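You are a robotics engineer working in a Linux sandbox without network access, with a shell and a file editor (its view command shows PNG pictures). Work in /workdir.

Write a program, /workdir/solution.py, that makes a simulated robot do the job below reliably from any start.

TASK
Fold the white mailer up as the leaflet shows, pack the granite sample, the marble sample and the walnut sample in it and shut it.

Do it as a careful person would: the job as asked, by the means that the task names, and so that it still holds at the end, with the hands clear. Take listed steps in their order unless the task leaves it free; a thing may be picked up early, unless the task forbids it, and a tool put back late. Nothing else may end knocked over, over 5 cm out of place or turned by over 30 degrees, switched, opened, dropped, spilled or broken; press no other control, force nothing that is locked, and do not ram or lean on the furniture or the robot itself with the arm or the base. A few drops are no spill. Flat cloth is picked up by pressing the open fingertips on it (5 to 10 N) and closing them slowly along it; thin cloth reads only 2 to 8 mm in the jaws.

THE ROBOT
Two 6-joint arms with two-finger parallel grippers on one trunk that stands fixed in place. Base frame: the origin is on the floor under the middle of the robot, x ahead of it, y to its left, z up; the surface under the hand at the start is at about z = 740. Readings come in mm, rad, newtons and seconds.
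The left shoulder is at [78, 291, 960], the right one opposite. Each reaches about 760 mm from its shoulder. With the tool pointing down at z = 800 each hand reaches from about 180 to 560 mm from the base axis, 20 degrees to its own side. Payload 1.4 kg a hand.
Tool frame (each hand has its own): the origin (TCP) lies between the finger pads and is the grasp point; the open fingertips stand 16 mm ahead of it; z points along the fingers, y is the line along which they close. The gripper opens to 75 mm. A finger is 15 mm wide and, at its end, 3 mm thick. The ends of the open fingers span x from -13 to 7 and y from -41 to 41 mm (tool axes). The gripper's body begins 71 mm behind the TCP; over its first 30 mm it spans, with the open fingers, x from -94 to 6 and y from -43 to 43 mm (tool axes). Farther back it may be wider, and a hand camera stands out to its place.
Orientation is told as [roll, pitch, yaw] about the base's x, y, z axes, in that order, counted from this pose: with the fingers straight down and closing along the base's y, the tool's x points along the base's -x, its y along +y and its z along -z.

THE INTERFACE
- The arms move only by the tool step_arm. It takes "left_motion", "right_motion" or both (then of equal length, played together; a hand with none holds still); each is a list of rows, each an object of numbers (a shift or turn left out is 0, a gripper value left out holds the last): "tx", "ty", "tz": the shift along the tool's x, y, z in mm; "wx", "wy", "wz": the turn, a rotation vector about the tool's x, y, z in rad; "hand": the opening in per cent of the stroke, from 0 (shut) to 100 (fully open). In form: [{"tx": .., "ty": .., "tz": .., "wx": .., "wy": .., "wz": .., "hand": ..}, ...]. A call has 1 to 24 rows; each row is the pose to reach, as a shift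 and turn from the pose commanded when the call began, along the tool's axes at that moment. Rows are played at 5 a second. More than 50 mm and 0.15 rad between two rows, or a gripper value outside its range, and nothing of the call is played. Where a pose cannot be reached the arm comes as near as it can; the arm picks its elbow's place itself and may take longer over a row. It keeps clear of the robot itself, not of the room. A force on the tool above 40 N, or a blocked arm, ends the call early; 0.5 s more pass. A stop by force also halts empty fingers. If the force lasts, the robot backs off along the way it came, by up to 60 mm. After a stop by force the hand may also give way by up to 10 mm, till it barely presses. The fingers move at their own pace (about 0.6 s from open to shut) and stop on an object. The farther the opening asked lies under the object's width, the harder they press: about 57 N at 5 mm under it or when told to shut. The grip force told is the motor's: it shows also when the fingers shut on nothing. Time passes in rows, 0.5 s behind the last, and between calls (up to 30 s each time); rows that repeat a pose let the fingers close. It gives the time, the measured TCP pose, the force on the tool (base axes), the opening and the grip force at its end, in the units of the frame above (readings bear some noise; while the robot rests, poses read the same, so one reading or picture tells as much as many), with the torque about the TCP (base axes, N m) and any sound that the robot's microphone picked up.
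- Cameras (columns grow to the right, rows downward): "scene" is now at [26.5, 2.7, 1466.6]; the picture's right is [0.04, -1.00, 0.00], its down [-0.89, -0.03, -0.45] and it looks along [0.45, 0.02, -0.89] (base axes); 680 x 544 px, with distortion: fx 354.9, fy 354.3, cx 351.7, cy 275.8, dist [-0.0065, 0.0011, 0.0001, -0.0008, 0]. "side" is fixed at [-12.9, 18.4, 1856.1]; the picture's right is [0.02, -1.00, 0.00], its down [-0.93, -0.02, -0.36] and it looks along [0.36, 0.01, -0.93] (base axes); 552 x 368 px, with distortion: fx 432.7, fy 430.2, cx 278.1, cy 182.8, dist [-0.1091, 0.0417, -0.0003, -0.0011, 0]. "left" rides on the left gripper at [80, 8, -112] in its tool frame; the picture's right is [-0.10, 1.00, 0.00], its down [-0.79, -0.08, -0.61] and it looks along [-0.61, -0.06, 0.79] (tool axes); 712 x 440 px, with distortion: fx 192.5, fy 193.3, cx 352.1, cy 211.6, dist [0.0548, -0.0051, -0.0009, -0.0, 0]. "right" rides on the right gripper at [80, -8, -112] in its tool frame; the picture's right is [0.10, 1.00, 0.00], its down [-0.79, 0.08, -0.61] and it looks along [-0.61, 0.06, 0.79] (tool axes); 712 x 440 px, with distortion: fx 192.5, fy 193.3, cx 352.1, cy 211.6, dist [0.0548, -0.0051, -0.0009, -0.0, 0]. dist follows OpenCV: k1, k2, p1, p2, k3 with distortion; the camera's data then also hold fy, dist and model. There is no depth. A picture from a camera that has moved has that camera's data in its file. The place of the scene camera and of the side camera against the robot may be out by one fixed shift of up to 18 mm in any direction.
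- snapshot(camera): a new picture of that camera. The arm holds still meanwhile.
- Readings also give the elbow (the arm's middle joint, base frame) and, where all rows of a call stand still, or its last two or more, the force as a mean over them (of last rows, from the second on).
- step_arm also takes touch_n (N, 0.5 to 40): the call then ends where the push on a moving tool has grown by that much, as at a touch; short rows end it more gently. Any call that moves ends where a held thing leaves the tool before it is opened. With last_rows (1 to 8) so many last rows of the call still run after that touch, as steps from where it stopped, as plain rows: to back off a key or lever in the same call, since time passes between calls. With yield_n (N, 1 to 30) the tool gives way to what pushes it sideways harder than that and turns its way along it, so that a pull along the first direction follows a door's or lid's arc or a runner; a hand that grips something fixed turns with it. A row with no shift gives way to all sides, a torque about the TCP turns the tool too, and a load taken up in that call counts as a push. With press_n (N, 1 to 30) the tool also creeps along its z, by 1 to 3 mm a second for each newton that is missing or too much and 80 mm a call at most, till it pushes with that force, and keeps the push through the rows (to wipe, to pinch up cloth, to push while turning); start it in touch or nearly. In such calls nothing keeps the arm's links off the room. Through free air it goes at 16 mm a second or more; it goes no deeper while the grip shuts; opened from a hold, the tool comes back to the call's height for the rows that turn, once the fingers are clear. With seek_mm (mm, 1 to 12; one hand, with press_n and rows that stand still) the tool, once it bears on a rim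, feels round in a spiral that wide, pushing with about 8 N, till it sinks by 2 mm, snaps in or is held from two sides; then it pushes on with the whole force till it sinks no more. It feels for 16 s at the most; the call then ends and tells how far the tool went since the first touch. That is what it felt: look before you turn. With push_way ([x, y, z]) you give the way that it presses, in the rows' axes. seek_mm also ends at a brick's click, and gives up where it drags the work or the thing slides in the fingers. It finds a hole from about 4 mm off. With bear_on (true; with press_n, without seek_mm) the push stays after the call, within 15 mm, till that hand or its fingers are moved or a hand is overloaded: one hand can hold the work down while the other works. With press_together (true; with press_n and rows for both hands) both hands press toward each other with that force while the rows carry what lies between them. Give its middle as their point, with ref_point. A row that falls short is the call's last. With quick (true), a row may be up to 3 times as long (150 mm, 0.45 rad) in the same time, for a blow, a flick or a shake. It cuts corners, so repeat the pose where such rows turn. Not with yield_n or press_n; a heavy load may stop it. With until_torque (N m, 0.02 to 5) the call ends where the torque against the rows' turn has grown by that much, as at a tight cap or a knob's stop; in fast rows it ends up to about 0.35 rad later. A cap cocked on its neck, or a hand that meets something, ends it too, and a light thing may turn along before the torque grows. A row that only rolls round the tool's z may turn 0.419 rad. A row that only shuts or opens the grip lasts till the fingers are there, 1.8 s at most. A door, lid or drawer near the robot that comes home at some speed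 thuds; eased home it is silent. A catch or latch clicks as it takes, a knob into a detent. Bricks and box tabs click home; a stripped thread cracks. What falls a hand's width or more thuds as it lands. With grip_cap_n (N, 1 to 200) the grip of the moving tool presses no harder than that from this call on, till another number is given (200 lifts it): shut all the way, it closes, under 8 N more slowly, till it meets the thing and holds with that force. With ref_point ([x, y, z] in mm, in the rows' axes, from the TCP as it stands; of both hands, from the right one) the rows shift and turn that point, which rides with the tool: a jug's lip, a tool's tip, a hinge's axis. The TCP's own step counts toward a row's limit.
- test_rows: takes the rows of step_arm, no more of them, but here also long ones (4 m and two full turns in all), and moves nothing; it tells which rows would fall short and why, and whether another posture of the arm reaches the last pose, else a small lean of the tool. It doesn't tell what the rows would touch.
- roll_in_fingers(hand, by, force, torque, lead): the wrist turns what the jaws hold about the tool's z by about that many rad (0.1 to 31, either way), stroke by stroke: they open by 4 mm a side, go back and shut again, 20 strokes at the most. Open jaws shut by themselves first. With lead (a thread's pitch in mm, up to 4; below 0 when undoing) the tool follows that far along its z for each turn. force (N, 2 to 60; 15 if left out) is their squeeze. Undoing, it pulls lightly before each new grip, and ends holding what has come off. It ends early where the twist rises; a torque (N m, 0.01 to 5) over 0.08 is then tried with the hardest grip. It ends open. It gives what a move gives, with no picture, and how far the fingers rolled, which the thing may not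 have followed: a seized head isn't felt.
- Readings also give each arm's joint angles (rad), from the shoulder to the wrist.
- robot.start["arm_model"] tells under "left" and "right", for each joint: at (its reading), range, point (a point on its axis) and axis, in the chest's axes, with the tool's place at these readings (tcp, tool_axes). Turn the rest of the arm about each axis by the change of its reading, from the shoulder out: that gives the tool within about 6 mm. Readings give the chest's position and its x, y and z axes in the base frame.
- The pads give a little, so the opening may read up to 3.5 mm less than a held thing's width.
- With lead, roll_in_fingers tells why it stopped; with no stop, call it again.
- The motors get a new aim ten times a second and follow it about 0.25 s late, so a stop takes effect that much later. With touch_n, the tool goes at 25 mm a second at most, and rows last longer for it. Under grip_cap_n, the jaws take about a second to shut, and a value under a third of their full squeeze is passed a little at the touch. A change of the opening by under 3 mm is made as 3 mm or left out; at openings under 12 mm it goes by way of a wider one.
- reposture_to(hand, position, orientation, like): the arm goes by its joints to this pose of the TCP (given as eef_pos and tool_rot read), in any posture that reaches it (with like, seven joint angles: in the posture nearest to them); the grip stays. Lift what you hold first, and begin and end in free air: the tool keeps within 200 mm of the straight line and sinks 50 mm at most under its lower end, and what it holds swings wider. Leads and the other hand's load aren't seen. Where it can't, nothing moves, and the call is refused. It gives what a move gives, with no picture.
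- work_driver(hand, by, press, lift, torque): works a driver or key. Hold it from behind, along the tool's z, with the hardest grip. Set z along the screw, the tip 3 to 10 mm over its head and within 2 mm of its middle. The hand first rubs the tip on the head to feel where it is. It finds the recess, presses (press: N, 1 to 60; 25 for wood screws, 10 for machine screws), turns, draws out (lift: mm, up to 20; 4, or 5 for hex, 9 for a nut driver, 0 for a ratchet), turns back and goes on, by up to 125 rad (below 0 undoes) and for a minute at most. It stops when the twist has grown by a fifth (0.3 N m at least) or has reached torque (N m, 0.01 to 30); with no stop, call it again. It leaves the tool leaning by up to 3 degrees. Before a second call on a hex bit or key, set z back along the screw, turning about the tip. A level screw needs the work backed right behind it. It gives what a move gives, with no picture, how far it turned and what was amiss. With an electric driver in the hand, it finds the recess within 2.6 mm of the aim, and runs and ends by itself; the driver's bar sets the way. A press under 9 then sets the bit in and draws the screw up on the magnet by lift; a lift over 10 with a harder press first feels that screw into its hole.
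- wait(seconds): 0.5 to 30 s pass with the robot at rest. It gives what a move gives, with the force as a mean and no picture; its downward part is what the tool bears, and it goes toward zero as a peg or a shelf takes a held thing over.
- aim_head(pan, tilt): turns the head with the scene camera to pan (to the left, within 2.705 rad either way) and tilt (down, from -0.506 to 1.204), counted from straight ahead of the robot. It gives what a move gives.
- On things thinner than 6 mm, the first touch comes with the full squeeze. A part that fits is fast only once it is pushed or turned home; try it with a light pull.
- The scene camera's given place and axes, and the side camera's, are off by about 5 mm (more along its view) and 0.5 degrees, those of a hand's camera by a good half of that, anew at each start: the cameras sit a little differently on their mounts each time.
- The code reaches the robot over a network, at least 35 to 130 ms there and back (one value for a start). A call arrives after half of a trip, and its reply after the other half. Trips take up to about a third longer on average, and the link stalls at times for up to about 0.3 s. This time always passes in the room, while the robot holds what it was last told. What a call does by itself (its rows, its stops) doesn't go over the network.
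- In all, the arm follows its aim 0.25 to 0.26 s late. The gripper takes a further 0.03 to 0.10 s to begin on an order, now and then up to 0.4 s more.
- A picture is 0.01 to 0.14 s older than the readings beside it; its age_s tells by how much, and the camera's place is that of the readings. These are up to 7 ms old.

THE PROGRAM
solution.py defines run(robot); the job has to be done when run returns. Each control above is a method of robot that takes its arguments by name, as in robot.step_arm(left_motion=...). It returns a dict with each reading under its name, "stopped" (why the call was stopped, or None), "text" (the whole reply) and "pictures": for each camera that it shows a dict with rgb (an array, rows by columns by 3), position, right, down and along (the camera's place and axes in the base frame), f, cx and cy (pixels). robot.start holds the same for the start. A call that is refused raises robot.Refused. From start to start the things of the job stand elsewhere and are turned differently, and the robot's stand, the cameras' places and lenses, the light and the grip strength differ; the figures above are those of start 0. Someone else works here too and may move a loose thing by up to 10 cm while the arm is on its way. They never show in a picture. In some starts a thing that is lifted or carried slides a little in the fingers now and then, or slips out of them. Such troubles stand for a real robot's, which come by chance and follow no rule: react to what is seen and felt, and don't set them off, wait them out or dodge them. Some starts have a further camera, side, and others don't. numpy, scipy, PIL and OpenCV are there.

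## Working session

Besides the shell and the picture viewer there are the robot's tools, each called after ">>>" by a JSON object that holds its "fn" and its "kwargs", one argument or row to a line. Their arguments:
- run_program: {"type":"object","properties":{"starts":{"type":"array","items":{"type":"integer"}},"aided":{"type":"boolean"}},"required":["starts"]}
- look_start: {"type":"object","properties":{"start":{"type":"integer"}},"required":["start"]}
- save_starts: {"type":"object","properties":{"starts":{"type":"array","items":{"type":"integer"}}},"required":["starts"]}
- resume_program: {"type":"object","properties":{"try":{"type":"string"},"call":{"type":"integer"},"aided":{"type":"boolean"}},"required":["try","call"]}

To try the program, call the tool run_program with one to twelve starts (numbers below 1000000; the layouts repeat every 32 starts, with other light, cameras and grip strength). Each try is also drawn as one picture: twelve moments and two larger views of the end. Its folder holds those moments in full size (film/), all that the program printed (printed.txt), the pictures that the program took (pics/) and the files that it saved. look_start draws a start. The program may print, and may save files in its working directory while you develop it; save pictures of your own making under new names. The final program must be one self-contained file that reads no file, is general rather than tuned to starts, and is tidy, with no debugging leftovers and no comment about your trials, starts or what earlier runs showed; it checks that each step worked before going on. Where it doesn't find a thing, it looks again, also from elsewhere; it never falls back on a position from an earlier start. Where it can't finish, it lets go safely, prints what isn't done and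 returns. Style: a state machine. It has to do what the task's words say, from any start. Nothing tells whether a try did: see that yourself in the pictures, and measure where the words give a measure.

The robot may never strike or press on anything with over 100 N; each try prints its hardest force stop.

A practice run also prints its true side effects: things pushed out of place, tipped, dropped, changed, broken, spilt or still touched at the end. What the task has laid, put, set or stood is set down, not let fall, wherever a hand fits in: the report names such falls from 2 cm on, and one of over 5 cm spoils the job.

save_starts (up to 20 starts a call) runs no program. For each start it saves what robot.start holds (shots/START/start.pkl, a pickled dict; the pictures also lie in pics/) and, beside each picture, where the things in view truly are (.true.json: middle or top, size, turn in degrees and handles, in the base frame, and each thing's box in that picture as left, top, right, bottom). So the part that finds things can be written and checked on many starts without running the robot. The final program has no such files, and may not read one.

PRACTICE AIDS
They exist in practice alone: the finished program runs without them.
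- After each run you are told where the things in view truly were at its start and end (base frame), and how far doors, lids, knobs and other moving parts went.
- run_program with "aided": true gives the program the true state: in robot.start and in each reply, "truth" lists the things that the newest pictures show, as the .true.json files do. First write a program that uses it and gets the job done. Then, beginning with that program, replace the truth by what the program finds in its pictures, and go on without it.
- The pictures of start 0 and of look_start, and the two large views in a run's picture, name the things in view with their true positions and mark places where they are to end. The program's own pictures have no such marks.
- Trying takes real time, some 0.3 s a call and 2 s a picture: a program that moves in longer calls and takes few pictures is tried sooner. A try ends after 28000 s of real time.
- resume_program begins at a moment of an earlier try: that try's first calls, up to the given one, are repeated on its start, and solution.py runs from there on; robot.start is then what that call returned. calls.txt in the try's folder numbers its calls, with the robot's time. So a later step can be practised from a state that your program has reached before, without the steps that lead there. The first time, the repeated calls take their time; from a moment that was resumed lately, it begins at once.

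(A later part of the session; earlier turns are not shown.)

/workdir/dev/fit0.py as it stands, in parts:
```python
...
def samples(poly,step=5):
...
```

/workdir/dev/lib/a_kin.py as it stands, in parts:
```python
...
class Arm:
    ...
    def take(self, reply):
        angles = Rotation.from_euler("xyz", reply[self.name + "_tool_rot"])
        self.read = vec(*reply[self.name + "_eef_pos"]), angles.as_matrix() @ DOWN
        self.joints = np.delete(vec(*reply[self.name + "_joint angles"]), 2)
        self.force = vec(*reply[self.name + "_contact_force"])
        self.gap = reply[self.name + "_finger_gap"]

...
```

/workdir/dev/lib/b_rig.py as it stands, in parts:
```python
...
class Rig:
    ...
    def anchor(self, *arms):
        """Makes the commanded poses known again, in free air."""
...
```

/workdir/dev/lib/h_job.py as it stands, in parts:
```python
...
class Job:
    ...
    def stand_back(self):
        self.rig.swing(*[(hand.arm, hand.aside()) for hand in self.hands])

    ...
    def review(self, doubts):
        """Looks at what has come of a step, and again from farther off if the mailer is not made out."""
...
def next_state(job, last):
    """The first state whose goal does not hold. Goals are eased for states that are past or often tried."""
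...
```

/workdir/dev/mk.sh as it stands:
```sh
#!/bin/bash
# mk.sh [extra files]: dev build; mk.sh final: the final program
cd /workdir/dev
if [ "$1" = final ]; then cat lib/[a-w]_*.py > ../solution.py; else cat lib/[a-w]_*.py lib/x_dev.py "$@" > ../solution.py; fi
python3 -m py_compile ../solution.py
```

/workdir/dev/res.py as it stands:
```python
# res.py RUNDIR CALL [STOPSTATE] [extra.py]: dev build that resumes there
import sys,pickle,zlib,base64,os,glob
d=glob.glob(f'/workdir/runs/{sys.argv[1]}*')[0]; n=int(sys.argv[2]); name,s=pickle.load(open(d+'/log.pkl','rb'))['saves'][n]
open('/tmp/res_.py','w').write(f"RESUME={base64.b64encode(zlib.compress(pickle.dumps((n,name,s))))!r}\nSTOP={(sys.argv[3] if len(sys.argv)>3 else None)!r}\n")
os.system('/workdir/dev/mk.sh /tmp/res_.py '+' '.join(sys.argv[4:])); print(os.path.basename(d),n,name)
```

>>> {"fn": "run_program", "kwargs": {
  "starts": [24,25,31,50,34,47,48,57],
  "aided": true
}}

```text
start 24: the program ran to its end; ended at 1195 s after 842 calls; force stops 0; side effects: none; picture: runs/098_start24/film.png
truly, at the start (base frame, mm): white mailer middle [299.0, 215.0, 741.0], turned -95.0 degrees; granite sample middle [595.0, 431.0, 749.0], turned 103.0 degrees; white mailer inside top [303.0, 215.0, 743.0], turned -95.0 degrees; marble sample middle [287.0, 513.0, 749.0], turned 86.0 degrees; walnut sample middle [445.0, -234.0, 749.0], turned -46.0 degrees; white mailer right wall top middle [283.0, 41.0, 741.0], turned to 0.0 degrees (shut 90.0, open 0.0); white mailer right inner wall middle [280.0, 7.0, 741.0], turned to 0.0 degrees (shut 90.0, open 0.0); white mailer right outer wall middle [286.0, 76.0, 741.0], turned to 0.0 degrees (shut 90.0, open 0.0); white mailer left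 front ear middle [220.0, 356.0, 741.0], turned to -0.0 degrees (shut 90.0, open 0.0); white mailer left outer wall middle [312.0, 355.0, 741.0], turned to 0.0 degrees (shut 90.0, open 0.0); white mailer right front ear middle [196.0, 92.0, 741.0], turned to -0.0 degrees (shut 90.0, open 0.0); white mailer front wall middle [207.0, 224.0, 741.0], turned to 0.0 degrees (shut 90.0, open 0.0); white mailer left wall top middle [315.0, 389.0, 741.0], turned to 0.0 degrees (shut 90.0, open 0.0); white mailer right back ear middle [378.0, 75.0, 741.0], turned to 0.0 degrees (shut 90.0, open 0.0); white mailer left inner wall middle [318.0, 424.0, 741.0], turned to 0.0 degrees (shut 90.0, open 0.0); white mailer left back ear middle [403.0, 339.0, 741.0], turned to 0.0 degrees (shut 90.0, open 0.0)
truly, at the end (base frame, mm): white mailer middle [382.0, -7.0, 741.0], turned -89.0 degrees; granite sample middle [383.0, 42.0, 752.0], turned 91.0 degrees; white mailer inside top [386.0, -7.0, 743.0], turned -89.0 degrees; marble sample middle [388.0, -7.0, 752.0], turned 90.0 degrees; walnut sample middle [387.0, -60.0, 752.0], turned -88.0 degrees; white mailer left wall top middle [380.0, 98.0, 804.0], turned to 94.9 degrees (shut 90.0, open 0.0); white mailer right wall top middle [383.0, -113.0, 804.0], turned to 90.7 degrees (shut 90.0, open 0.0); white mailer left outer wall middle [380.0, 101.0, 773.0], turned to 89.6 degrees (shut 90.0, open 0.0); white mailer right outer wall middle [383.0, -116.0, 773.0], turned to 89.6 degrees (shut 90.0, open 0.0); white mailer left back ear middle [414.0, 98.0, 771.0], turned to 89.6 degrees (shut 90.0, open 0.0); white mailer left inner wall middle [380.0, 94.0, 773.0], turned to 85.5 degrees (shut 90.0, open 0.0); white mailer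 left lid wing middle [381.0, 88.0, 779.0], turned to 93.5 degrees (shut 90.0, open 0.0); white mailer right inner wall middle [383.0, -109.0, 773.0], turned to 88.7 degrees (shut 90.0, open 0.0); white mailer right lid wing middle [384.0, -103.0, 779.0], turned to 94.1 degrees (shut 90.0, open 0.0); white mailer left front ear middle [346.0, 97.0, 772.0], turned to 89.5 degrees (shut 90.0, open 0.0); white mailer right front ear middle [349.0, -113.0, 772.0], turned to 89.5 degrees (shut 90.0, open 0.0)
truly, parts that move: white mailer right wall top turns from 90 (shut) to 0 (open) degrees: 0 at the start, 0 to 98.7 on the way, 90.7 at the end; white mailer right inner wall turns from 90 (shut) to 0 (open) degrees: 0 at the start, 0 to 108.7 on the way, 88.7 at the end; white mailer right outer wall turns from 90 (shut) to 0 (open) degrees: 0 at the start, 0 to 90 on the way, 89.6 at the end; white mailer left front ear turns from 90 (shut) to 0 (open) degrees: -0 at the start, -74.3 to 156.7 on the way, 89.5 at the end; white mailer left outer wall turns from 90 (shut) to 0 (open) degrees: 0 at the start, -0.1 to 90.5 on the way, 89.6 at the end; white mailer right front ear turns from 90 (shut) to 0 (open) degrees: -0 at the start, -74.3 to 158.1 on the way, 89.5 at the end; white mailer front wall turns from 90 (shut) to 0 (open) degrees: 0 at the start, 0 to 159.8 on the way, 89.3 at the end; white mailer left wall top turns from 90 (shut) to 0 (open) degrees: 0 at the start, 0 to 99.1 on the way, 94.9 at the end
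end None {}

start 25: the program ran to its end; ended at 1175 s after 849 calls; force stops 0; side effects: none; picture: runs/098_start25/film.png
truly, at the start (base frame, mm): white mailer middle [369.0, 41.0, 741.0], turned -105.0 degrees; granite sample middle [371.0, 354.0, 749.0], turned 86.0 degrees; white mailer inside top [373.0, 40.0, 743.0], turned -105.0 degrees; marble sample middle [577.0, 325.0, 749.0], turned -94.0 degrees; walnut sample middle [488.0, -237.0, 749.0], turned 144.0 degrees; white mailer right outer wall middle [333.0, -94.0, 741.0], turned to 0.0 degrees (shut 90.0, open 0.0); white mailer left wall top middle [415.0, 210.0, 741.0], turned to 0.0 degrees (shut 90.0, open 0.0); white mailer left front ear middle [315.0, 193.0, 741.0], turned to -0.0 degrees (shut 90.0, open 0.0); white mailer left outer wall middle [406.0, 177.0, 741.0], turned to 0.0 degrees (shut 90.0, open 0.0); white mailer right wall top middle [324.0, -128.0, 741.0], turned to 0.0 degrees (shut 90.0, open 0.0); white mailer left inner wall middle [423.0, 243.0, 741.0], turned to 0.0 degrees (shut 90.0, open 0.0); white mailer right front ear middle [247.0, -63.0, 741.0], turned to -0.0 degrees (shut 90.0, open 0.0); white mailer right inner wall middle [315.0, -161.0, 741.0], turned to 0.0 degrees (shut 90.0, open 0.0); white mailer right back ear middle [424.0, -110.0, 741.0], turned to 0.0 degrees (shut 90.0, open 0.0); white mailer front wall middle [280.0, 65.0, 741.0], turned to 0.0 degrees (shut 90.0, open 0.0); white mailer left back ear middle [492.0, 145.0, 741.0], turned to 0.0 degrees (shut 90.0, open 0.0)
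truly, at the end (base frame, mm): white mailer middle [371.0, -9.0, 741.0], turned -91.0 degrees; granite sample middle [372.0, 42.0, 752.0], turned 88.0 degrees; white mailer inside top [375.0, -9.0, 743.0], turned -91.0 degrees; walnut sample middle [377.0, -61.0, 752.0], turned 89.0 degrees; white mailer left wall top middle [372.0, 96.0, 804.0], turned to 92.8 degrees (shut 90.0, open 0.0); white mailer right wall top middle [369.0, -114.0, 804.0], turned to 92.5 degrees (shut 90.0, open 0.0); white mailer left outer wall middle [372.0, 100.0, 773.0], turned to 89.6 degrees (shut 90.0, open 0.0); white mailer left back ear middle [405.0, 96.0, 771.0], turned to 89.6 degrees (shut 90.0, open 0.0); white mailer right outer wall middle [369.0, -117.0, 773.0], turned to 89.6 degrees (shut 90.0, open 0.0); white mailer left inner wall middle [372.0, 92.0, 773.0], turned to 86.6 degrees (shut 90.0, open 0.0); white mailer left lid wing middle [372.0, 85.0, 779.0], turned to 97.6 degrees (shut 90.0, open 0.0); white mailer right inner wall middle [369.0, -110.0, 773.0], turned to 86.8 degrees (shut 90.0, open 0.0); white mailer left front ear middle [337.0, 96.0, 772.0], turned to 89.6 degrees (shut 90.0, open 0.0); white mailer right lid wing middle [370.0, -103.0, 779.0], turned to 97.2 degrees (shut 90.0, open 0.0); white mailer right front ear middle [335.0, -114.0, 772.0], turned to 89.5 degrees (shut 90.0, open 0.0); white mailer lid middle [371.0, -9.0, 802.0], turned to 91.0 degrees (shut 90.0, open 0.0)
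truly, parts that move: white mailer right outer wall turns from 90 (shut) to 0 (open) degrees: 0 at the start, 0 to 90.5 on the way, 89.6 at the end; white mailer left wall top turns from 90 (shut) to 0 (open) degrees: 0 at the start, 0 to 99.3 on the way, 92.8 at the end; white mailer left front ear turns from 90 (shut) to 0 (open) degrees: -0 at the start, -75.2 to 157.5 on the way, 89.6 at the end; white mailer left outer wall turns from 90 (shut) to 0 (open) degrees: 0 at the start, -0.1 to 90.5 on the way, 89.6 at the end; white mailer right wall top turns from 90 (shut) to 0 (open) degrees: 0 at the start, 0 to 99.3 on the way, 92.5 at the end; white mailer left inner wall turns from 90 (shut) to 0 (open) degrees: 0 at the start, 0 to 108.5 on the way, 86.6 at the end; white mailer right front ear turns from 90 (shut) to 0 (open) degrees: -0 at the start, -75.2 to 156.9 on the way, 89.5 at the end; white mailer right inner wall turns from 90 (shut) to 0 (open) degrees: 0 at the start, 0 to 108.8 on the way, 86.8 at the end
end None {}

start 31: the program ran to its end; ended at 1189 s after 872 calls; force stops 0; side effects: none; picture: runs/098_start31/film.png
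truly, at the start (base frame, mm): white mailer middle [445.0, -143.0, 741.0], turned 11.0 degrees; granite sample middle [218.0, 290.0, 749.0], turned -11.0 degrees; white mailer inside top [445.0, -139.0, 743.0], turned 11.0 degrees; marble sample middle [407.0, 291.0, 749.0], turned -123.0 degrees; walnut sample middle [356.0, -466.0, 749.0], turned -179.0 degrees; white mailer left lid wing middle [292.0, 16.0, 741.0], turned to 0.0 degrees (shut 90.0, open 0.0); white mailer left back ear middle [298.0, -79.0, 741.0], turned to 0.0 degrees (shut 90.0, open 0.0); white mailer lid middle [410.0, 38.0, 741.0], turned to -0.0 degrees (shut 90.0, open 0.0); white mailer tuck flap middle [393.0, 124.0, 741.0], turned to -0.0 degrees (shut 90.0, open 0.0); white mailer left front ear middle [333.0, -259.0, 741.0], turned to -0.0 degrees (shut 90.0, open 0.0); white mailer left outer wall middle [308.0, -170.0, 741.0], turned to 0.0 degrees (shut 90.0, open 0.0); white mailer left wall top middle [274.0, -177.0, 741.0], turned to 0.0 degrees (shut 90.0, open 0.0); white mailer left inner wall middle [240.0, -183.0, 741.0], turned to 0.0 degrees (shut 90.0, open 0.0); white mailer back wall middle [427.0, -52.0, 741.0], turned to -0.0 degrees (shut 90.0, open 0.0); white mailer front wall middle [463.0, -234.0, 741.0], turned to 0.0 degrees (shut 90.0, open 0.0); white mailer right lid wing middle [528.0, 62.0, 741.0], turned to 0.0 degrees (shut 90.0, open 0.0)
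truly, at the end (base frame, mm): white mailer middle [381.0, -59.0, 741.0], turned -91.0 degrees; granite sample middle [380.0, -6.0, 752.0], turned -94.0 degrees; white mailer inside top [385.0, -59.0, 743.0], turned -91.0 degrees; marble sample middle [379.0, -56.0, 752.0], turned -93.0 degrees; walnut sample middle [382.0, -110.0, 752.0], turned -91.0 degrees; white mailer left wall top middle [383.0, 46.0, 804.0], turned to 94.9 degrees (shut 90.0, open 0.0); white mailer right wall top middle [379.0, -164.0, 805.0], turned to 88.7 degrees (shut 90.0, open 0.0); white mailer left outer wall middle [383.0, 50.0, 773.0], turned to 89.6 degrees (shut 90.0, open 0.0); white mailer right outer wall middle [378.0, -167.0, 773.0], turned to 89.6 degrees (shut 90.0, open 0.0); white mailer left back ear middle [417.0, 46.0, 771.0], turned to 89.6 degrees (shut 90.0, open 0.0); white mailer right back ear middle [412.0, -165.0, 771.0], turned to 89.6 degrees (shut 90.0, open 0.0); white mailer left inner wall middle [383.0, 43.0, 773.0], turned to 85.5 degrees (shut 90.0, open 0.0); white mailer right inner wall middle [379.0, -160.0, 774.0], turned to 90.6 degrees (shut 90.0, open 0.0); white mailer left lid wing middle [383.0, 36.0, 779.0], turned to 96.1 degrees (shut 90.0, open 0.0); white mailer left front ear middle [349.0, 47.0, 772.0], turned to 89.5 degrees (shut 90.0, open 0.0); white mailer right lid wing middle [379.0, -153.0, 779.0], turned to 96.6 degrees (shut 90.0, open 0.0)
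truly, parts that move: white mailer left lid wing turns from 90 (shut) to 0 (open) degrees: 0 at the start, 0 to 162.3 on the way, 96.1 at the end; white mailer left back ear turns from 90 (shut) to 0 (open) degrees: 0 at the start, -47.8 to 160.8 on the way, 89.6 at the end; white mailer lid turns from 90 (shut) to 0 (open) degrees: -0 at the start, -21 to 91.1 on the way, 91.1 at the end; white mailer tuck flap turns from 90 (shut) to 0 (open) degrees: -0 at the start, -0.4 to 108.6 on the way, 88.5 at the end; white mailer left front ear turns from 90 (shut) to 0 (open) degrees: -0 at the start, -75.6 to 157.5 on the way, 89.5 at the end; white mailer left outer wall turns from 90 (shut) to 0 (open) degrees: 0 at the start, -0.1 to 90.5 on the way, 89.6 at the end; white mailer left wall top turns from 90 (shut) to 0 (open) degrees: 0 at the start, 0 to 99 on the way, 94.9 at the end; white mailer left inner wall turns from 90 (shut) to 0 (open) degrees: 0 at the start, -1.1 to 107.5 on the way, 85.5 at the end
end None {'bring mailer': 1, 'pack granite': 1}

start 50: the program ran to its end; ended at 1180 s after 872 calls; force stops 0; side effects: none; picture: runs/098_start50/film.png
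truly, at the start (base frame, mm): white mailer middle [439.0, -138.0, 741.0], turned -33.0 degrees; granite sample middle [467.0, 395.0, 749.0], turned 167.0 degrees; white mailer inside top [442.0, -135.0, 743.0], turned -33.0 degrees; marble sample middle [477.0, 232.0, 749.0], turned -103.0 degrees; walnut sample middle [437.0, -363.0, 749.0], turned 76.0 degrees; white mailer left front ear middle [278.0, -142.0, 741.0], turned to -0.0 degrees (shut 90.0, open 0.0); white mailer left outer wall middle [323.0, -61.0, 741.0], turned to 0.0 degrees (shut 90.0, open 0.0); white mailer left wall top middle [293.0, -42.0, 741.0], turned to 0.0 degrees (shut 90.0, open 0.0); white mailer front wall middle [388.0, -216.0, 741.0], turned to 0.0 degrees (shut 90.0, open 0.0); white mailer left back ear middle [379.0, 11.0, 741.0], turned to 0.0 degrees (shut 90.0, open 0.0); white mailer left inner wall middle [265.0, -23.0, 741.0], turned to 0.0 degrees (shut 90.0, open 0.0); white mailer left lid wing middle [441.0, 83.0, 741.0], turned to 0.0 degrees (shut 90.0, open 0.0); white mailer back wall middle [491.0, -61.0, 741.0], turned to -0.0 degrees (shut 90.0, open 0.0); white mailer right front ear middle [500.0, -288.0, 741.0], turned to -0.0 degrees (shut 90.0, open 0.0); white mailer lid middle [541.0, 16.0, 741.0], turned to -0.0 degrees (shut 90.0, open 0.0); white mailer right outer wall middle [556.0, -215.0, 741.0], turned to 0.0 degrees (shut 90.0, open 0.0)
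truly, at the end (base frame, mm): white mailer middle [399.0, -13.0, 741.0], turned -91.0 degrees; granite sample middle [401.0, 39.0, 752.0], turned 89.0 degrees; white mailer inside top [403.0, -13.0, 743.0], turned -91.0 degrees; walnut sample middle [404.0, -64.0, 752.0], turned 91.0 degrees; white mailer right wall top middle [398.0, -118.0, 805.0], turned to 88.1 degrees (shut 90.0, open 0.0); white mailer left wall top middle [401.0, 92.0, 804.0], turned to 94.9 degrees (shut 90.0, open 0.0); white mailer right outer wall middle [398.0, -121.0, 773.0], turned to 89.6 degrees (shut 90.0, open 0.0); white mailer left outer wall middle [401.0, 96.0, 773.0], turned to 89.6 degrees (shut 90.0, open 0.0); white mailer right inner wall middle [398.0, -114.0, 774.0], turned to 91.2 degrees (shut 90.0, open 0.0); white mailer right lid wing middle [399.0, -108.0, 779.0], turned to 95.5 degrees (shut 90.0, open 0.0); white mailer right front ear middle [364.0, -117.0, 772.0], turned to 89.5 degrees (shut 90.0, open 0.0); white mailer left inner wall middle [401.0, 89.0, 773.0], turned to 85.5 degrees (shut 90.0, open 0.0); white mailer left back ear middle [434.0, 92.0, 771.0], turned to 89.6 degrees (shut 90.0, open 0.0); white mailer left lid wing middle [401.0, 82.0, 779.0], turned to 95.0 degrees (shut 90.0, open 0.0); white mailer left front ear middle [366.0, 93.0, 772.0], turned to 89.5 degrees (shut 90.0, open 0.0); white mailer lid middle [400.0, -13.0, 802.0], turned to 91.2 degrees (shut 90.0, open 0.0)
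truly, parts that move: white mailer left front ear turns from 90 (shut) to 0 (open) degrees: -0 at the start, -74.6 to 157.5 on the way, 89.5 at the end; white mailer left outer wall turns from 90 (shut) to 0 (open) degrees: 0 at the start, -0.1 to 90.5 on the way, 89.6 at the end; white mailer left wall top turns from 90 (shut) to 0 (open) degrees: 0 at the start, 0 to 99.2 on the way, 94.9 at the end; white mailer front wall turns from 90 (shut) to 0 (open) degrees: 0 at the start, 0 to 159.9 on the way, 89.3 at the end; white mailer left back ear turns from 90 (shut) to 0 (open) degrees: 0 at the start, -48.2 to 160.4 on the way, 89.6 at the end; white mailer left inner wall turns from 90 (shut) to 0 (open) degrees: 0 at the start, 0 to 108.5 on the way, 85.5 at the end; white mailer left lid wing turns from 90 (shut) to 0 (open) degrees: 0 at the start, 0 to 163.1 on the way, 95 at the end; white mailer back wall turns from 90 (shut) to 0 (open) degrees: -0 at the start, -0 to 153.1 on the way, 91 at the end
end None {}

start 34: the program ran to its end; ended at 1257 s after 910 calls; force stops 0; side effects: none; picture: runs/098_start34/film.png
truly, at the start (base frame, mm): white mailer middle [405.0, 173.0, 741.0], turned -116.0 degrees; granite sample middle [275.0, 417.0, 749.0], turned -57.0 degrees; white mailer inside top [409.0, 171.0, 743.0], turned -116.0 degrees; marble sample middle [572.0, 421.0, 749.0], turned -2.0 degrees; walnut sample middle [374.0, -319.0, 749.0], turned -135.0 degrees; white mailer right inner wall middle [314.0, -15.0, 741.0], turned to 0.0 degrees (shut 90.0, open 0.0); white mailer right wall top middle [329.0, 16.0, 741.0], turned to 0.0 degrees (shut 90.0, open 0.0); white mailer right outer wall middle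 [344.0, 47.0, 741.0], turned to 0.0 degrees (shut 90.0, open 0.0); white mailer right front ear middle [265.0, 94.0, 741.0], turned to -0.0 degrees (shut 90.0, open 0.0); white mailer right back ear middle [430.0, 14.0, 741.0], turned to 0.0 degrees (shut 90.0, open 0.0); white mailer front wall middle [322.0, 214.0, 741.0], turned to 0.0 degrees (shut 90.0, open 0.0); white mailer left front ear middle [381.0, 332.0, 741.0], turned to -0.0 degrees (shut 90.0, open 0.0); white mailer left outer wall middle [466.0, 299.0, 741.0], turned to 0.0 degrees (shut 90.0, open 0.0); white mailer right lid wing middle [519.0, -16.0, 741.0], turned to 0.0 degrees (shut 90.0, open 0.0); white mailer left wall top middle [482.0, 330.0, 741.0], turned to 0.0 degrees (shut 90.0, open 0.0); white mailer back wall middle [489.0, 132.0, 741.0], turned to -0.0 degrees (shut 90.0, open 0.0)
truly, at the end (base frame, mm): white mailer middle [382.0, -9.0, 741.0], turned -89.0 degrees; granite sample middle [377.0, 45.0, 752.0], turned -90.0 degrees; marble sample middle [383.0, -7.0, 752.0], turned -89.0 degrees; walnut sample middle [389.0, -59.0, 752.0], turned -90.0 degrees; white mailer left wall top middle [379.0, 96.0, 804.0], turned to 92.8 degrees (shut 90.0, open 0.0); white mailer right wall top middle [384.0, -115.0, 804.0], turned to 92.7 degrees (shut 90.0, open 0.0); white mailer left outer wall middle [379.0, 99.0, 773.0], turned to 89.6 degrees (shut 90.0, open 0.0); white mailer left back ear middle [413.0, 96.0, 771.0], turned to 89.6 degrees (shut 90.0, open 0.0); white mailer left inner wall middle [379.0, 92.0, 773.0], turned to 86.6 degrees (shut 90.0, open 0.0); white mailer left lid wing middle [380.0, 86.0, 779.0], turned to 93.6 degrees (shut 90.0, open 0.0); white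 mailer right outer wall middle [384.0, -118.0, 773.0], turned to 89.6 degrees (shut 90.0, open 0.0); white mailer left front ear middle [345.0, 95.0, 772.0], turned to 89.6 degrees (shut 90.0, open 0.0); white mailer right inner wall middle [384.0, -111.0, 773.0], turned to 86.6 degrees (shut 90.0, open 0.0); white mailer right lid wing middle [385.0, -104.0, 779.0], turned to 94.9 degrees (shut 90.0, open 0.0); white mailer right front ear middle [350.0, -115.0, 772.0], turned to 89.5 degrees (shut 90.0, open 0.0); white mailer lid middle [383.0, -9.0, 802.0], turned to 91.4 degrees (shut 90.0, open 0.0)
truly, parts that move: white mailer right inner wall turns from 90 (shut) to 0 (open) degrees: 0 at the start, 0 to 107.3 on the way, 86.6 at the end; white mailer right wall top turns from 90 (shut) to 0 (open) degrees: 0 at the start, 0 to 99.2 on the way, 92.7 at the end; white mailer right outer wall turns from 90 (shut) to 0 (open) degrees: 0 at the start, 0 to 90.4 on the way, 89.6 at the end; white mailer right front ear turns from 90 (shut) to 0 (open) degrees: -0 at the start, -74.2 to 157.3 on the way, 89.5 at the end; white mailer right back ear turns from 90 (shut) to 0 (open) degrees: 0 at the start, -41.5 to 158.9 on the way, 89.5 at the end; white mailer front wall turns from 90 (shut) to 0 (open) degrees: 0 at the start, 0 to 159.8 on the way, 89.3 at the end; white mailer left front ear turns from 90 (shut) to 0 (open) degrees: -0 at the start, -74.2 to 157.7 on the way, 89.6 at the end; white mailer left outer wall turns from 90 (shut) to 0 (open) degrees: 0 at the start, -0.1 to 90.4 on the way, 89.6 at the end
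end None {'place mailer': 1, 'pack granite': 1}

start 47: the program ran to its end; ended at 1387 s after 966 calls; force stops 0; side effects: none; picture: runs/098_start47/film.png
truly, at the start (base frame, mm): white mailer middle [492.0, -156.0, 741.0], turned 136.0 degrees; granite sample middle [399.0, 293.0, 749.0], turned 178.0 degrees; white mailer inside top [489.0, -159.0, 743.0], turned 136.0 degrees; marble sample middle [516.0, 413.0, 749.0], turned -39.0 degrees; walnut sample middle [624.0, -472.0, 749.0], turned -161.0 degrees; white mailer right back ear middle [333.0, -131.0, 741.0], turned to 0.0 degrees (shut 90.0, open 0.0); white mailer back wall middle [428.0, -224.0, 741.0], turned to -0.0 degrees (shut 90.0, open 0.0); white mailer right lid wing middle [277.0, -207.0, 741.0], turned to 0.0 degrees (shut 90.0, open 0.0); white mailer right outer wall middle [391.0, -59.0, 741.0], turned to 0.0 degrees (shut 90.0, open 0.0); white mailer lid middle [364.0, -290.0, 741.0], turned to -0.0 degrees (shut 90.0, open 0.0); white mailer right wall top middle [365.0, -35.0, 741.0], turned to 0.0 degrees (shut 90.0, open 0.0); white mailer right inner wall middle [341.0, -12.0, 741.0], turned to 0.0 degrees (shut 90.0, open 0.0); white mailer tuck flap middle [304.0, -353.0, 741.0], turned to -0.0 degrees (shut 90.0, open 0.0); white mailer right front ear middle [460.0, 2.0, 741.0], turned to -0.0 degrees (shut 90.0, open 0.0); white mailer front wall middle [556.0, -89.0, 741.0], turned to 0.0 degrees (shut 90.0, open 0.0); white mailer left back ear middle [524.0, -314.0, 741.0], turned to 0.0 degrees (shut 90.0, open 0.0)
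truly, at the end (base frame, mm): white mailer middle [397.0, -37.0, 741.0], turned -90.0 degrees; granite sample middle [402.0, 15.0, 752.0], turned 89.0 degrees; white mailer inside top [401.0, -36.0, 743.0], turned -90.0 degrees; marble sample middle [400.0, -35.0, 752.0], turned -91.0 degrees; walnut sample middle [400.0, -88.0, 752.0], turned -89.0 degrees; white mailer right wall top middle [398.0, -142.0, 805.0], turned to 87.9 degrees (shut 90.0, open 0.0); white mailer left wall top middle [396.0, 69.0, 805.0], turned to 88.8 degrees (shut 90.0, open 0.0); white mailer right outer wall middle [398.0, -145.0, 773.0], turned to 89.6 degrees (shut 90.0, open 0.0); white mailer right inner wall middle [398.0, -138.0, 774.0], turned to 91.4 degrees (shut 90.0, open 0.0); white mailer right lid wing middle [399.0, -132.0, 779.0], turned to 93.5 degrees (shut 90.0, open 0.0); white mailer right front ear middle [364.0, -142.0, 772.0], turned to 89.5 degrees (shut 90.0, open 0.0); white mailer left outer wall middle [396.0, 72.0, 773.0], turned to 89.6 degrees (shut 90.0, open 0.0); white mailer left back ear middle [430.0, 69.0, 771.0], turned to 89.6 degrees (shut 90.0, open 0.0); white mailer left inner wall middle [396.0, 65.0, 774.0], turned to 90.6 degrees (shut 90.0, open 0.0); white mailer left lid wing middle [397.0, 59.0, 779.0], turned to 93.8 degrees (shut 90.0, open 0.0); white mailer left front ear middle [362.0, 68.0, 772.0], turned to 89.5 degrees (shut 90.0, open 0.0)
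truly, parts that move: white mailer right back ear turns from 90 (shut) to 0 (open) degrees: 0 at the start, -50.9 to 160.8 on the way, 89.6 at the end; white mailer back wall turns from 90 (shut) to 0 (open) degrees: -0 at the start, -0 to 153.9 on the way, 90.7 at the end; white mailer right lid wing turns from 90 (shut) to 0 (open) degrees: 0 at the start, -38.6 to 163.3 on the way, 93.5 at the end; white mailer right outer wall turns from 90 (shut) to 0 (open) degrees: 0 at the start, 0 to 90.4 on the way, 89.6 at the end; white mailer lid turns from 90 (shut) to 0 (open) degrees: -0 at the start, -21.6 to 91.5 on the way, 91.5 at the end; white mailer right wall top turns from 90 (shut) to 0 (open) degrees: 0 at the start, 0 to 99.2 on the way, 87.9 at the end; white mailer right inner wall turns from 90 (shut) to 0 (open) degrees: 0 at the start, 0 to 107 on the way, 91.4 at the end; white mailer tuck flap turns from 90 (shut) to 0 (open) degrees: -0 at the start, -0 to 116.4 on the way, 88.1 at the end
pack marble: a move ended early: stopped in row 1 (left hand): the held thing left the tool; the commanded pose is now the measured one
end None {'find samples': 1, 'bring mailer': 1, 'pack marble': 1, 'pack walnut': 1}

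start 48: the program ran to its end; ended at 1214 s after 891 calls; force stops 0; side effects: none; picture: runs/098_start48/film.png
truly, at the start (base frame, mm): white mailer middle [426.0, -60.0, 741.0], turned -108.0 degrees; granite sample middle [290.0, 143.0, 749.0], turned 13.0 degrees; white mailer inside top [429.0, -62.0, 743.0], turned -108.0 degrees; marble sample middle [380.0, 266.0, 749.0], turned 170.0 degrees; walnut sample middle [384.0, -410.0, 749.0], turned 93.0 degrees; white mailer right wall top middle [372.0, -227.0, 741.0], turned to 0.0 degrees (shut 90.0, open 0.0); white mailer right outer wall middle [382.0, -194.0, 741.0], turned to 0.0 degrees (shut 90.0, open 0.0); white mailer right inner wall middle [361.0, -259.0, 741.0], turned to 0.0 degrees (shut 90.0, open 0.0); white mailer right front ear middle [297.0, -158.0, 741.0], turned to -0.0 degrees (shut 90.0, open 0.0); white mailer left front ear middle [379.0, 94.0, 741.0], turned to -0.0 degrees (shut 90.0, open 0.0); white mailer right back ear middle [472.0, -215.0, 741.0], turned to 0.0 degrees (shut 90.0, open 0.0); white mailer front wall middle [337.0, -32.0, 741.0], turned to 0.0 degrees (shut 90.0, open 0.0); white mailer left outer wall middle [469.0, 73.0, 741.0], turned to 0.0 degrees (shut 90.0, open 0.0); white mailer left wall top middle [480.0, 106.0, 741.0], turned to 0.0 degrees (shut 90.0, open 0.0); white mailer left inner wall middle [490.0, 138.0, 741.0], turned to 0.0 degrees (shut 90.0, open 0.0); white mailer back wall middle [514.0, -89.0, 741.0], turned to -0.0 degrees (shut 90.0, open 0.0)
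truly, at the end (base frame, mm): white mailer middle [382.0, -13.0, 741.0], turned -90.0 degrees; granite sample middle [385.0, 34.0, 752.0], turned 88.0 degrees; white mailer inside top [386.0, -13.0, 743.0], turned -90.0 degrees; walnut sample middle [388.0, -66.0, 752.0], turned 90.0 degrees; white mailer left wall top middle [382.0, 92.0, 804.0], turned to 94.9 degrees (shut 90.0, open 0.0); white mailer right wall top middle [381.0, -118.0, 805.0], turned to 89.5 degrees (shut 90.0, open 0.0); white mailer left outer wall middle [382.0, 96.0, 773.0], turned to 89.6 degrees (shut 90.0, open 0.0); white mailer right outer wall middle [381.0, -121.0, 773.0], turned to 89.6 degrees (shut 90.0, open 0.0); white mailer left back ear middle [416.0, 92.0, 771.0], turned to 89.6 degrees (shut 90.0, open 0.0); white mailer left inner wall middle [382.0, 89.0, 773.0], turned to 85.5 degrees (shut 90.0, open 0.0); white mailer right inner wall middle [381.0, -114.0, 774.0], turned to 89.9 degrees (shut 90.0, open 0.0); white mailer left lid wing middle [383.0, 82.0, 779.0], turned to 95.2 degrees (shut 90.0, open 0.0); white mailer right lid wing middle [382.0, -108.0, 779.0], turned to 94.3 degrees (shut 90.0, open 0.0); white mailer left front ear middle [348.0, 92.0, 772.0], turned to 89.5 degrees (shut 90.0, open 0.0); white mailer right front ear middle [347.0, -118.0, 772.0], turned to 89.5 degrees (shut 90.0, open 0.0); white mailer lid middle [382.0, -13.0, 802.0], turned to 91.2 degrees (shut 90.0, open 0.0)
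truly, parts that move: white mailer right wall top turns from 90 (shut) to 0 (open) degrees: 0 at the start, 0 to 99.2 on the way, 89.5 at the end; white mailer right outer wall turns from 90 (shut) to 0 (open) degrees: 0 at the start, 0 to 90.4 on the way, 89.6 at the end; white mailer right inner wall turns from 90 (shut) to 0 (open) degrees: 0 at the start, 0 to 109.1 on the way, 89.9 at the end; white mailer right front ear turns from 90 (shut) to 0 (open) degrees: -0 at the start, -73.6 to 158 on the way, 89.5 at the end; white mailer left front ear turns from 90 (shut) to 0 (open) degrees: -0 at the start, -73.6 to 157.8 on the way, 89.5 at the end; white mailer right back ear turns from 90 (shut) to 0 (open) degrees: 0 at the start, -48.1 to 157.7 on the way, 89.6 at the end; white mailer front wall turns from 90 (shut) to 0 (open) degrees: 0 at the start, 0 to 159.6 on the way, 89.3 at the end; white mailer left outer wall turns from 90 (shut) to 0 (open) degrees: 0 at the start, -0.1 to 90.4 on the way, 89.6 at the end
end None {'clear bench': 1}

start 57: the program ran to its end; ended at 1147 s after 872 calls; force stops 0; side effects: none; picture: runs/098_start57/film.png
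truly, at the start (base frame, mm): white mailer middle [369.0, 41.0, 741.0], turned -105.0 degrees; granite sample middle [371.0, 354.0, 749.0], turned 86.0 degrees; white mailer inside top [373.0, 40.0, 743.0], turned -105.0 degrees; marble sample middle [577.0, 325.0, 749.0], turned -94.0 degrees; walnut sample middle [488.0, -237.0, 749.0], turned 144.0 degrees; white mailer left front ear middle [315.0, 193.0, 741.0], turned to -0.0 degrees (shut 90.0, open 0.0); white mailer left outer wall middle [406.0, 177.0, 741.0], turned to 0.0 degrees (shut 90.0, open 0.0); white mailer left wall top middle [415.0, 210.0, 741.0], turned to 0.0 degrees (shut 90.0, open 0.0); white mailer left inner wall middle [423.0, 243.0, 741.0], turned to 0.0 degrees (shut 90.0, open 0.0); white mailer right front ear middle [247.0, -63.0, 741.0], turned to -0.0 degrees (shut 90.0, open 0.0); white mailer front wall middle [280.0, 65.0, 741.0], turned to 0.0 degrees (shut 90.0, open 0.0); white mailer right outer wall middle [333.0, -94.0, 741.0], turned to 0.0 degrees (shut 90.0, open 0.0); white mailer right wall top middle [324.0, -128.0, 741.0], turned to 0.0 degrees (shut 90.0, open 0.0); white mailer left back ear middle [492.0, 145.0, 741.0], turned to 0.0 degrees (shut 90.0, open 0.0); white mailer right inner wall middle [315.0, -161.0, 741.0], turned to 0.0 degrees (shut 90.0, open 0.0); white mailer right back ear middle [424.0, -110.0, 741.0], turned to 0.0 degrees (shut 90.0, open 0.0)
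truly, at the end (base frame, mm): white mailer middle [372.0, -16.0, 741.0], turned -90.0 degrees; granite sample middle [372.0, 36.0, 752.0], turned 90.0 degrees; walnut sample middle [376.0, -67.0, 752.0], turned 92.0 degrees; white mailer right wall top middle [373.0, -121.0, 804.0], turned to 92.9 degrees (shut 90.0, open 0.0); white mailer left wall top middle [372.0, 89.0, 804.0], turned to 94.9 degrees (shut 90.0, open 0.0); white mailer right outer wall middle [373.0, -124.0, 773.0], turned to 89.6 degrees (shut 90.0, open 0.0); white mailer left outer wall middle [372.0, 93.0, 773.0], turned to 89.6 degrees (shut 90.0, open 0.0); white mailer left back ear middle [405.0, 89.0, 771.0], turned to 89.6 degrees (shut 90.0, open 0.0); white mailer right inner wall middle [373.0, -117.0, 773.0], turned to 86.4 degrees (shut 90.0, open 0.0); white mailer right lid wing middle [373.0, -110.0, 779.0], turned to 95.8 degrees (shut 90.0, open 0.0); white mailer left inner wall middle [372.0, 86.0, 773.0], turned to 85.5 degrees (shut 90.0, open 0.0); white mailer left lid wing middle [372.0, 79.0, 779.0], turned to 94.9 degrees (shut 90.0, open 0.0); white mailer right front ear middle [338.0, -121.0, 772.0], turned to 89.5 degrees (shut 90.0, open 0.0); white mailer left front ear middle [337.0, 89.0, 772.0], turned to 89.5 degrees (shut 90.0, open 0.0); white mailer lid middle [373.0, -16.0, 802.0], turned to 91.5 degrees (shut 90.0, open 0.0); white mailer back wall middle [433.0, -16.0, 773.0], turned to 90.7 degrees (shut 90.0, open 0.0)
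truly, parts that move: white mailer left front ear turns from 90 (shut) to 0 (open) degrees: -0 at the start, -75.2 to 157.6 on the way, 89.5 at the end; white mailer left outer wall turns from 90 (shut) to 0 (open) degrees: 0 at the start, -0.1 to 90.4 on the way, 89.6 at the end; white mailer left wall top turns from 90 (shut) to 0 (open) degrees: 0 at the start, 0 to 99.2 on the way, 94.9 at the end; white mailer left inner wall turns from 90 (shut) to 0 (open) degrees: 0 at the start, 0 to 108.7 on the way, 85.5 at the end; white mailer right front ear turns from 90 (shut) to 0 (open) degrees: -0 at the start, -75.2 to 157.3 on the way, 89.5 at the end; white mailer front wall turns from 90 (shut) to 0 (open) degrees: 0 at the start, 0 to 160.1 on the way, 89.3 at the end; white mailer right outer wall turns from 90 (shut) to 0 (open) degrees: 0 at the start, 0 to 90.3 on the way, 89.6 at the end; white mailer right wall top turns from 90 (shut) to 0 (open) degrees: 0 at the start, 0 to 99.2 on the way, 92.9 at the end
end None {}
```

```bash
cd /workdir; for d in runs/098_*; do echo "$d: $(grep MARGIN $d/log.txt | awk '{k=$3; if(!(k in m)||$4<m[k])m[k]=$4} END{for(k in m) printf "%s=%s ",k,m[k]}')"; done; grep -h "locate marble" runs/098_start24/log.txt; grep -A3 ">>> pack" runs/098_start24/log.txt | cut -c1-200; for s in 25 50 48 57; do grep -A8 ">>> pack walnut" runs/098_start$s/log.txt | grep "   = " | sed 's/.* gra=/gra=/' | head -1; done
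```

```text
runs/098_start24: 
runs/098_start25: 
runs/098_start31: square_walls:1338=18 
runs/098_start34: square_walls:1338=21 
runs/098_start47: square_walls:1338=21 
runs/098_start48: 
runs/098_start50: 
runs/098_start57: square_walls:1338=21 
[650]    locate marble [284. 514. 176.] 0.61 [287. 513. 749. 176.]
[652]    locate marble [286. 514. 176.] 0.64 [287. 513. 749. 176.]
[673]    locate marble [385.5 -12.8   0. ] 0.78 [384. -11. 752.   1.]
[621] >>> pack granite  t=874 real=1032
[624]    locate granite [594. 433.  12.] 0.90 [595. 431. 749.  13.]
[626]    locate granite [594. 433.  12.] 0.88 [595. 431. 749.  13.]
[643]    locate granite [386.3  36.4   0. ] 0.77 [383.  40. 752.   2.]
--
[648] >>> pack marble  t=914 real=1069
[650]    locate marble [284. 514. 176.] 0.61 [287. 513. 749. 176.]
[652]    locate marble [286. 514. 176.] 0.64 [287. 513. 749. 176.]
[673]    locate marble [385.5 -12.8   0. ] 0.78 [384. -11. 752.   1.]
--
[678] >>> pack walnut  t=949 real=1107
[680]    locate walnut [ 432. -372.   28.] 0.65 [ 438. -367.  749.   25.]
[682]    locate walnut [ 434. -372.   24.] 0.67 [ 438. -367.  749.   25.]
[699]    locate walnut [384.8 -62.7   4. ] 0.73 [388. -60. 752.   3.]
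gra=in[-51.   4.]/[373.  42. 752. 179.] mar=in[0. 4.]/[373.  -8. 752. 178.] wal=in[51.  4.]/[379. -60. 752.   0.]
gra=in[-51.   4.]/[401.  39. 752.   0.] mar=in[0. 4.]/[404. -10. 752. 179.] wal=in[51.  4.]/[406. -64. 752.   2.]
gra=in[-51.   4.]/[385.  35. 752. 179.] mar=in[0. 4.]/[386. -14. 752. 177.] wal=in[51.  4.]/[388. -65. 752.   0.]
gra=in[-51.   4.]/[372.  36. 752.   0.] mar=in[0. 4.]/[375. -15. 752.   0.] wal=in[51.  4.]/[376. -66. 752.   2.]
```

```bash
cd /workdir/dev; awk '$2>895 && $2<945' ../runs/095_start24/calls.txt | tr '\n' ';'; cat > /tmp/rs.py <<'EOF'
def begin(job,name):
    job.rig.take(job.rig.robot.r.start); job.rig.anchor(*job.rig.arms); job.stand_back(); job.review([])
    job.vain['marble'].append(job.samples.pop('marble').p); job.tries['pack marble']=1
    return next_state(job,'pack marble')
EOF
python3 res.py 098_start24 648 "tuck flap" /tmp/rs.py
```

```text
469 896.3 s step_arm;470 896.4 s snapshot;471 897.8 s step_arm;472 897.9 s snapshot;473 898.8 s step_arm;474 899.6 s step_arm;475 900.8 s step_arm;476 901.7 s step_arm;477 902.5 s step_arm;478 903.3 s reposture_to;479 904.1 s step_arm;480 904.9 s step_arm;481 906.1 s step_arm;482 907.0 s step_arm;483 907.8 s step_arm;484 908.6 s reposture_to;485 912.2 s step_arm;486 912.4 s snapshot;487 912.5 s snapshot;488 912.6 s snapshot;489 913.5 s step_arm;490 913.6 s snapshot;491 913.8 s snapshot;492 913.9 s snapshot;493 917.9 s step_arm;494 918.0 s snapshot;495 918.1 s snapshot;496 918.2 s snapshot;497 922.2 s step_arm;498 922.3 s snapshot;499 922.5 s snapshot;500 922.6 s snapshot;501 925.3 s step_arm;502 925.5 s snapshot;503 925.6 s snapshot;504 925.7 s snapshot;505 929.6 s step_arm;506 929.8 s snapshot;507 929.9 s snapshot;508 930.0 s snapshot;509 932.1 s step_arm;510 932.2 s snapshot;511 932.4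 s snapshot;512 932.5 s snapshot;513 933.4 s step_arm;514 933.5 s snapshot;515 933.7 s snapshot;516 933.8 s snapshot;517 937.7 s step_arm;518 937.9 s snapshot;519 938.0 s snapshot;520 938.1 s snapshot;521 942.1 s step_arm;522 942.2 s snapshot;523 942.3 s snapshot;524 942.5 s snapshot;098_start24 648 pack marble
```

>>> {"fn": "resume_program", "kwargs": {
  "try": "095_start24",
  "call": 485,
  "aided": true
}}

```text
start 24: the program ran to its end; ended at 1106 s after 206 calls; force stops 0; side effects: none; picture: runs/099_start24/film.png
truly, at the start (base frame, mm): white mailer middle [299.0, 215.0, 741.0], turned -95.0 degrees; granite sample middle [595.0, 431.0, 749.0], turned 103.0 degrees; white mailer inside top [303.0, 215.0, 743.0], turned -95.0 degrees; marble sample middle [287.0, 513.0, 749.0], turned 86.0 degrees; walnut sample middle [445.0, -234.0, 749.0], turned -46.0 degrees; white mailer right wall top middle [283.0, 41.0, 741.0], turned to 0.0 degrees (shut 90.0, open 0.0); white mailer right inner wall middle [280.0, 7.0, 741.0], turned to 0.0 degrees (shut 90.0, open 0.0); white mailer right outer wall middle [286.0, 76.0, 741.0], turned to 0.0 degrees (shut 90.0, open 0.0); white mailer left front ear middle [220.0, 356.0, 741.0], turned to -0.0 degrees (shut 90.0, open 0.0); white mailer left outer wall middle [312.0, 355.0, 741.0], turned to 0.0 degrees (shut 90.0, open 0.0); white mailer right front ear middle [196.0, 92.0, 741.0], turned to -0.0 degrees (shut 90.0, open 0.0); white mailer front wall middle [207.0, 224.0, 741.0], turned to 0.0 degrees (shut 90.0, open 0.0); white mailer left wall top middle [315.0, 389.0, 741.0], turned to 0.0 degrees (shut 90.0, open 0.0); white mailer right back ear middle [378.0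, 75.0, 741.0], turned to 0.0 degrees (shut 90.0, open 0.0); white mailer left inner wall middle [318.0, 424.0, 741.0], turned to 0.0 degrees (shut 90.0, open 0.0); white mailer left back ear middle [403.0, 339.0, 741.0], turned to 0.0 degrees (shut 90.0, open 0.0)
truly, at the end (base frame, mm): white mailer middle [386.0, -4.0, 741.0], turned -89.0 degrees; granite sample middle [387.0, 44.0, 752.0], turned 92.0 degrees; white mailer inside top [390.0, -4.0, 743.0], turned -89.0 degrees; marble sample middle [258.0, 604.0, 749.0], turned 87.0 degrees; walnut sample middle [442.0, -368.0, 749.0], turned -64.0 degrees; white mailer left wall top middle [384.0, 101.0, 805.0], turned to 89.5 degrees (shut 90.0, open 0.0); white mailer left lid wing middle [447.0, 118.0, 865.0], turned to 0.1 degrees (shut 90.0, open 0.0); white mailer right wall top middle [389.0, -109.0, 805.0], turned to 85.3 degrees (shut 90.0, open 0.0); white mailer left front ear middle [349.0, 100.0, 772.0], turned to 89.5 degrees (shut 90.0, open 0.0); white mailer right lid wing middle [455.0, -123.0, 865.0], turned to -5.3 degrees (shut 90.0, open 0.0); white mailer left outer wall middle [384.0, 105.0, 773.0], turned to 89.6 degrees (shut 90.0, open 0.0); white mailer right front ear middle [354.0, -110.0, 772.0], turned to 89.5 degrees (shut 90.0, open 0.0); white mailer left inner wall middle [384.0, 97.0, 774.0], turned to 89.9 degrees (shut 90.0, open 0.0); white mailer right outer wall middle [389.0, -112.0, 773.0], turned to 89.6 degrees (shut 90.0, open 0.0); white mailer right inner wall middle [388.0, -105.0, 774.0], turned to 94.0 degrees (shut 90.0, open 0.0); white mailer left back ear middle [418.0, 102.0, 772.0], turned to 89.5 degrees (shut 90.0, open 0.0)
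truly, parts that move: white mailer right wall top turns from 90 (shut) to 0 (open) degrees: 0 at the start, 0 to 99.2 on the way, 85.3 at the end; white mailer right inner wall turns from 90 (shut) to 0 (open) degrees: 0 at the start, 0 to 107.1 on the way, 94 at the end; white mailer right outer wall turns from 90 (shut) to 0 (open) degrees: 0 at the start, 0 to 90.4 on the way, 89.6 at the end; white mailer left front ear turns from 90 (shut) to 0 (open) degrees: -0 at the start, -70 to 157.5 on the way, 89.5 at the end; white mailer left outer wall turns from 90 (shut) to 0 (open) degrees: 0 at the start, -0.1 to 90.4 on the way, 89.6 at the end; white mailer right front ear turns from 90 (shut) to 0 (open) degrees: -0 at the start, -70 to 157.7 on the way, 89.5 at the end; white mailer front wall turns from 90 (shut) to 0 (open) degrees: 0 at the start, 0 to 158.4 on the way, 89.2 at the end; white mailer left wall top turns from 90 (shut) to 0 (open) degrees: 0 at the start, 0 to 99.1 on the way, 89.5 at the end
pack marble: the marble sample is not where it was
pack marble: the marble sample is not where it was
pack marble: the marble sample is not where it was
pack marble: the marble sample is not where it was
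end find samples {'find samples': 11, 'pack marble': 4}
```

```bash
cd /workdir; cut -c1-220 runs/099_start24/log.txt | sed 's/front=.*gra=/gra=/' | head -70
```

```text
[654]    track 3 share 0.92 moved 7.4 [383.   -4.7 -88.7]
[654] >>> find samples 1 t=915 real=825
[666]    = [383.1  -4.8 -88.7]/[386.  -4. -89.] gra=in[-51.   4.]/[387.  44. 752.   2.] mar=[256. 606. 176.]/[258. 604. 749. 177.] wal=[ 434. -372.   24.]/[ 442. -368.  749.  
[666] >>> pack marble 1 t=925 real=837
[668]    locate marble [220. 570.   0.] 0.00 [258. 604. 749. 177.]
[668]    TROUBLE <run_path>.Trouble: the marble sample is not where it was ['pack_sample 1921', 'approach 1861']
[684]    = [382.9  -4.2 -88.7]/[386.  -4. -89.] gra=in[-51.   4.]/[387.  44. 752.   2.] mar=?/[258. 604. 749. 177.] wal=[ 434. -372.   24.]/[ 442. -368.  749.   26.]
[684] >>> find samples 2 t=946 real=850
[692]    track 3 share 0.93 moved 4.8 [383.2  -8.9 -88.8]
[692]    = [383.2  -8.9 -88.8]/[386.  -4. -89.] gra=in[-51.   4.]/[387.  44. 752.   2.] mar=[256. 606. 176.]/[258. 604. 749. 177.] wal=[ 434. -372.   24.]/[ 442. -368.  
[692] >>> pack marble 2 t=953 real=859
[694]    locate marble [292. 570.  20.] 0.00 [258. 604. 749. 177.]
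[694]    TROUBLE <run_path>.Trouble: the marble sample is not where it was ['pack_sample 1921', 'approach 1861']
[710]    track 3 share 0.92 moved 4.3 [383.1  -4.8 -88.7]
[710]    = [383.1  -4.8 -88.7]/[386.  -4. -89.] gra=in[-51.   4.]/[387.  44. 752.   2.] mar=?/[258. 604. 749. 177.] wal=[ 434. -372.   24.]/[ 442. -368.  749.   26.]
[710] >>> find samples 3 t=974 real=872
[722]    = [383.   -4.6 -88.7]/[386.  -4. -89.] gra=in[-51.   4.]/[387.  44. 752.   2.] mar=[256. 606. 176.]/[258. 604. 749. 177.] wal=[ 434. -372.   24.]/[ 442. -368.  
[722] >>> pack marble 3 t=984 real=886
[724]    locate marble [220. 570.   0.] 0.00 [258. 604. 749. 177.]
[724]    TROUBLE <run_path>.Trouble: the marble sample is not where it was ['pack_sample 1921', 'approach 1861']
[740]    = [383.   -4.5 -88.7]/[386.  -4. -89.] gra=in[-51.   4.]/[387.  44. 752.   2.] mar=?/[258. 604. 749. 177.] wal=[ 434. -372.   24.]/[ 442. -368.  749.   26.]
[740] >>> find samples 4 t=1005 real=899
[752]    = [383.1  -4.8 -88.7]/[386.  -4. -89.] gra=in[-51.   4.]/[387.  44. 752.   2.] mar=?/[258. 604. 749. 177.] wal=[ 434. -372.   24.]/[ 442. -368.  749.   26.]
[752] >>> find samples 5 t=1015 real=912
[764]    = [383.3  -4.  -88.7]/[386.  -4. -89.] gra=in[-51.   4.]/[387.  44. 752.   2.] mar=[256. 606. 176.]/[258. 604. 749. 177.] wal=[ 434. -372.   24.]/[ 442. -368.  
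[764] >>> pack marble 4 t=1025 real=926
[766]    locate marble [220. 570.   0.] 0.00 [258. 604. 749. 177.]
[766]    TROUBLE <run_path>.Trouble: the marble sample is not where it was ['pack_sample 1921', 'approach 1861']
[782]    = [383.3  -5.2 -88.7]/[386.  -4. -89.] gra=in[-51.   4.]/[387.  44. 752.   2.] mar=?/[258. 604. 749. 177.] wal=[ 434. -372.   24.]/[ 442. -368.  749.   26.]
[782] >>> find samples 6 t=1046 real=938
[794]    = [383.2  -5.4 -88.8]/[386.  -4. -89.] gra=in[-51.   4.]/[387.  44. 752.   2.] mar=?/[258. 604. 749. 177.] wal=[ 434. -372.   24.]/[ 442. -368.  749.   26.]
[794] >>> find samples 7 t=1056 real=952
[806]    = [383.2  -7.9 -88.8]/[386.  -4. -89.] gra=in[-51.   4.]/[387.  44. 752.   2.] mar=?/[258. 604. 749. 177.] wal=[ 434. -372.   24.]/[ 442. -368.  749.   26.]
[806] >>> find samples 8 t=1066 real=967
[818]    track 3 share 0.92 moved 3.1 [383.2  -5.  -88.7]
[818]    = [383.2  -5.  -88.7]/[386.  -4. -89.] gra=in[-51.   4.]/[387.  44. 752.   2.] mar=?/[258. 604. 749. 177.] wal=[ 434. -372.   24.]/[ 442. -368.  749.   26.]
[818] >>> find samples 9 t=1076 real=981
[830]    = [383.6  -5.9 -88.8]/[386.  -4. -89.] gra=in[-51.   4.]/[387.  44. 752.   2.] mar=?/[258. 604. 749. 177.] wal=[ 434. -372.   24.]/[ 442. -368.  749.   26.]
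[830] >>> find samples 10 t=1086 real=995
[842]    = [383.7  -4.8 -88.8]/[386.  -4. -89.] gra=in[-51.   4.]/[387.  44. 752.   2.] mar=?/[258. 604. 749. 177.] wal=[ 434. -372.   24.]/[ 442. -368.  749.   26.]
[842] >>> find samples 11 t=1096 real=1009
[854]    = [383.5  -5.7 -88.7]/[386.  -4. -89.] gra=in[-51.   4.]/[387.  44. 752.   2.] mar=?/[258. 604. 749. 177.] wal=[ 434. -372.   24.]/[ 442. -368.  749.   26.]
[854] STOPPED at find samples t=1106 real=1023
```

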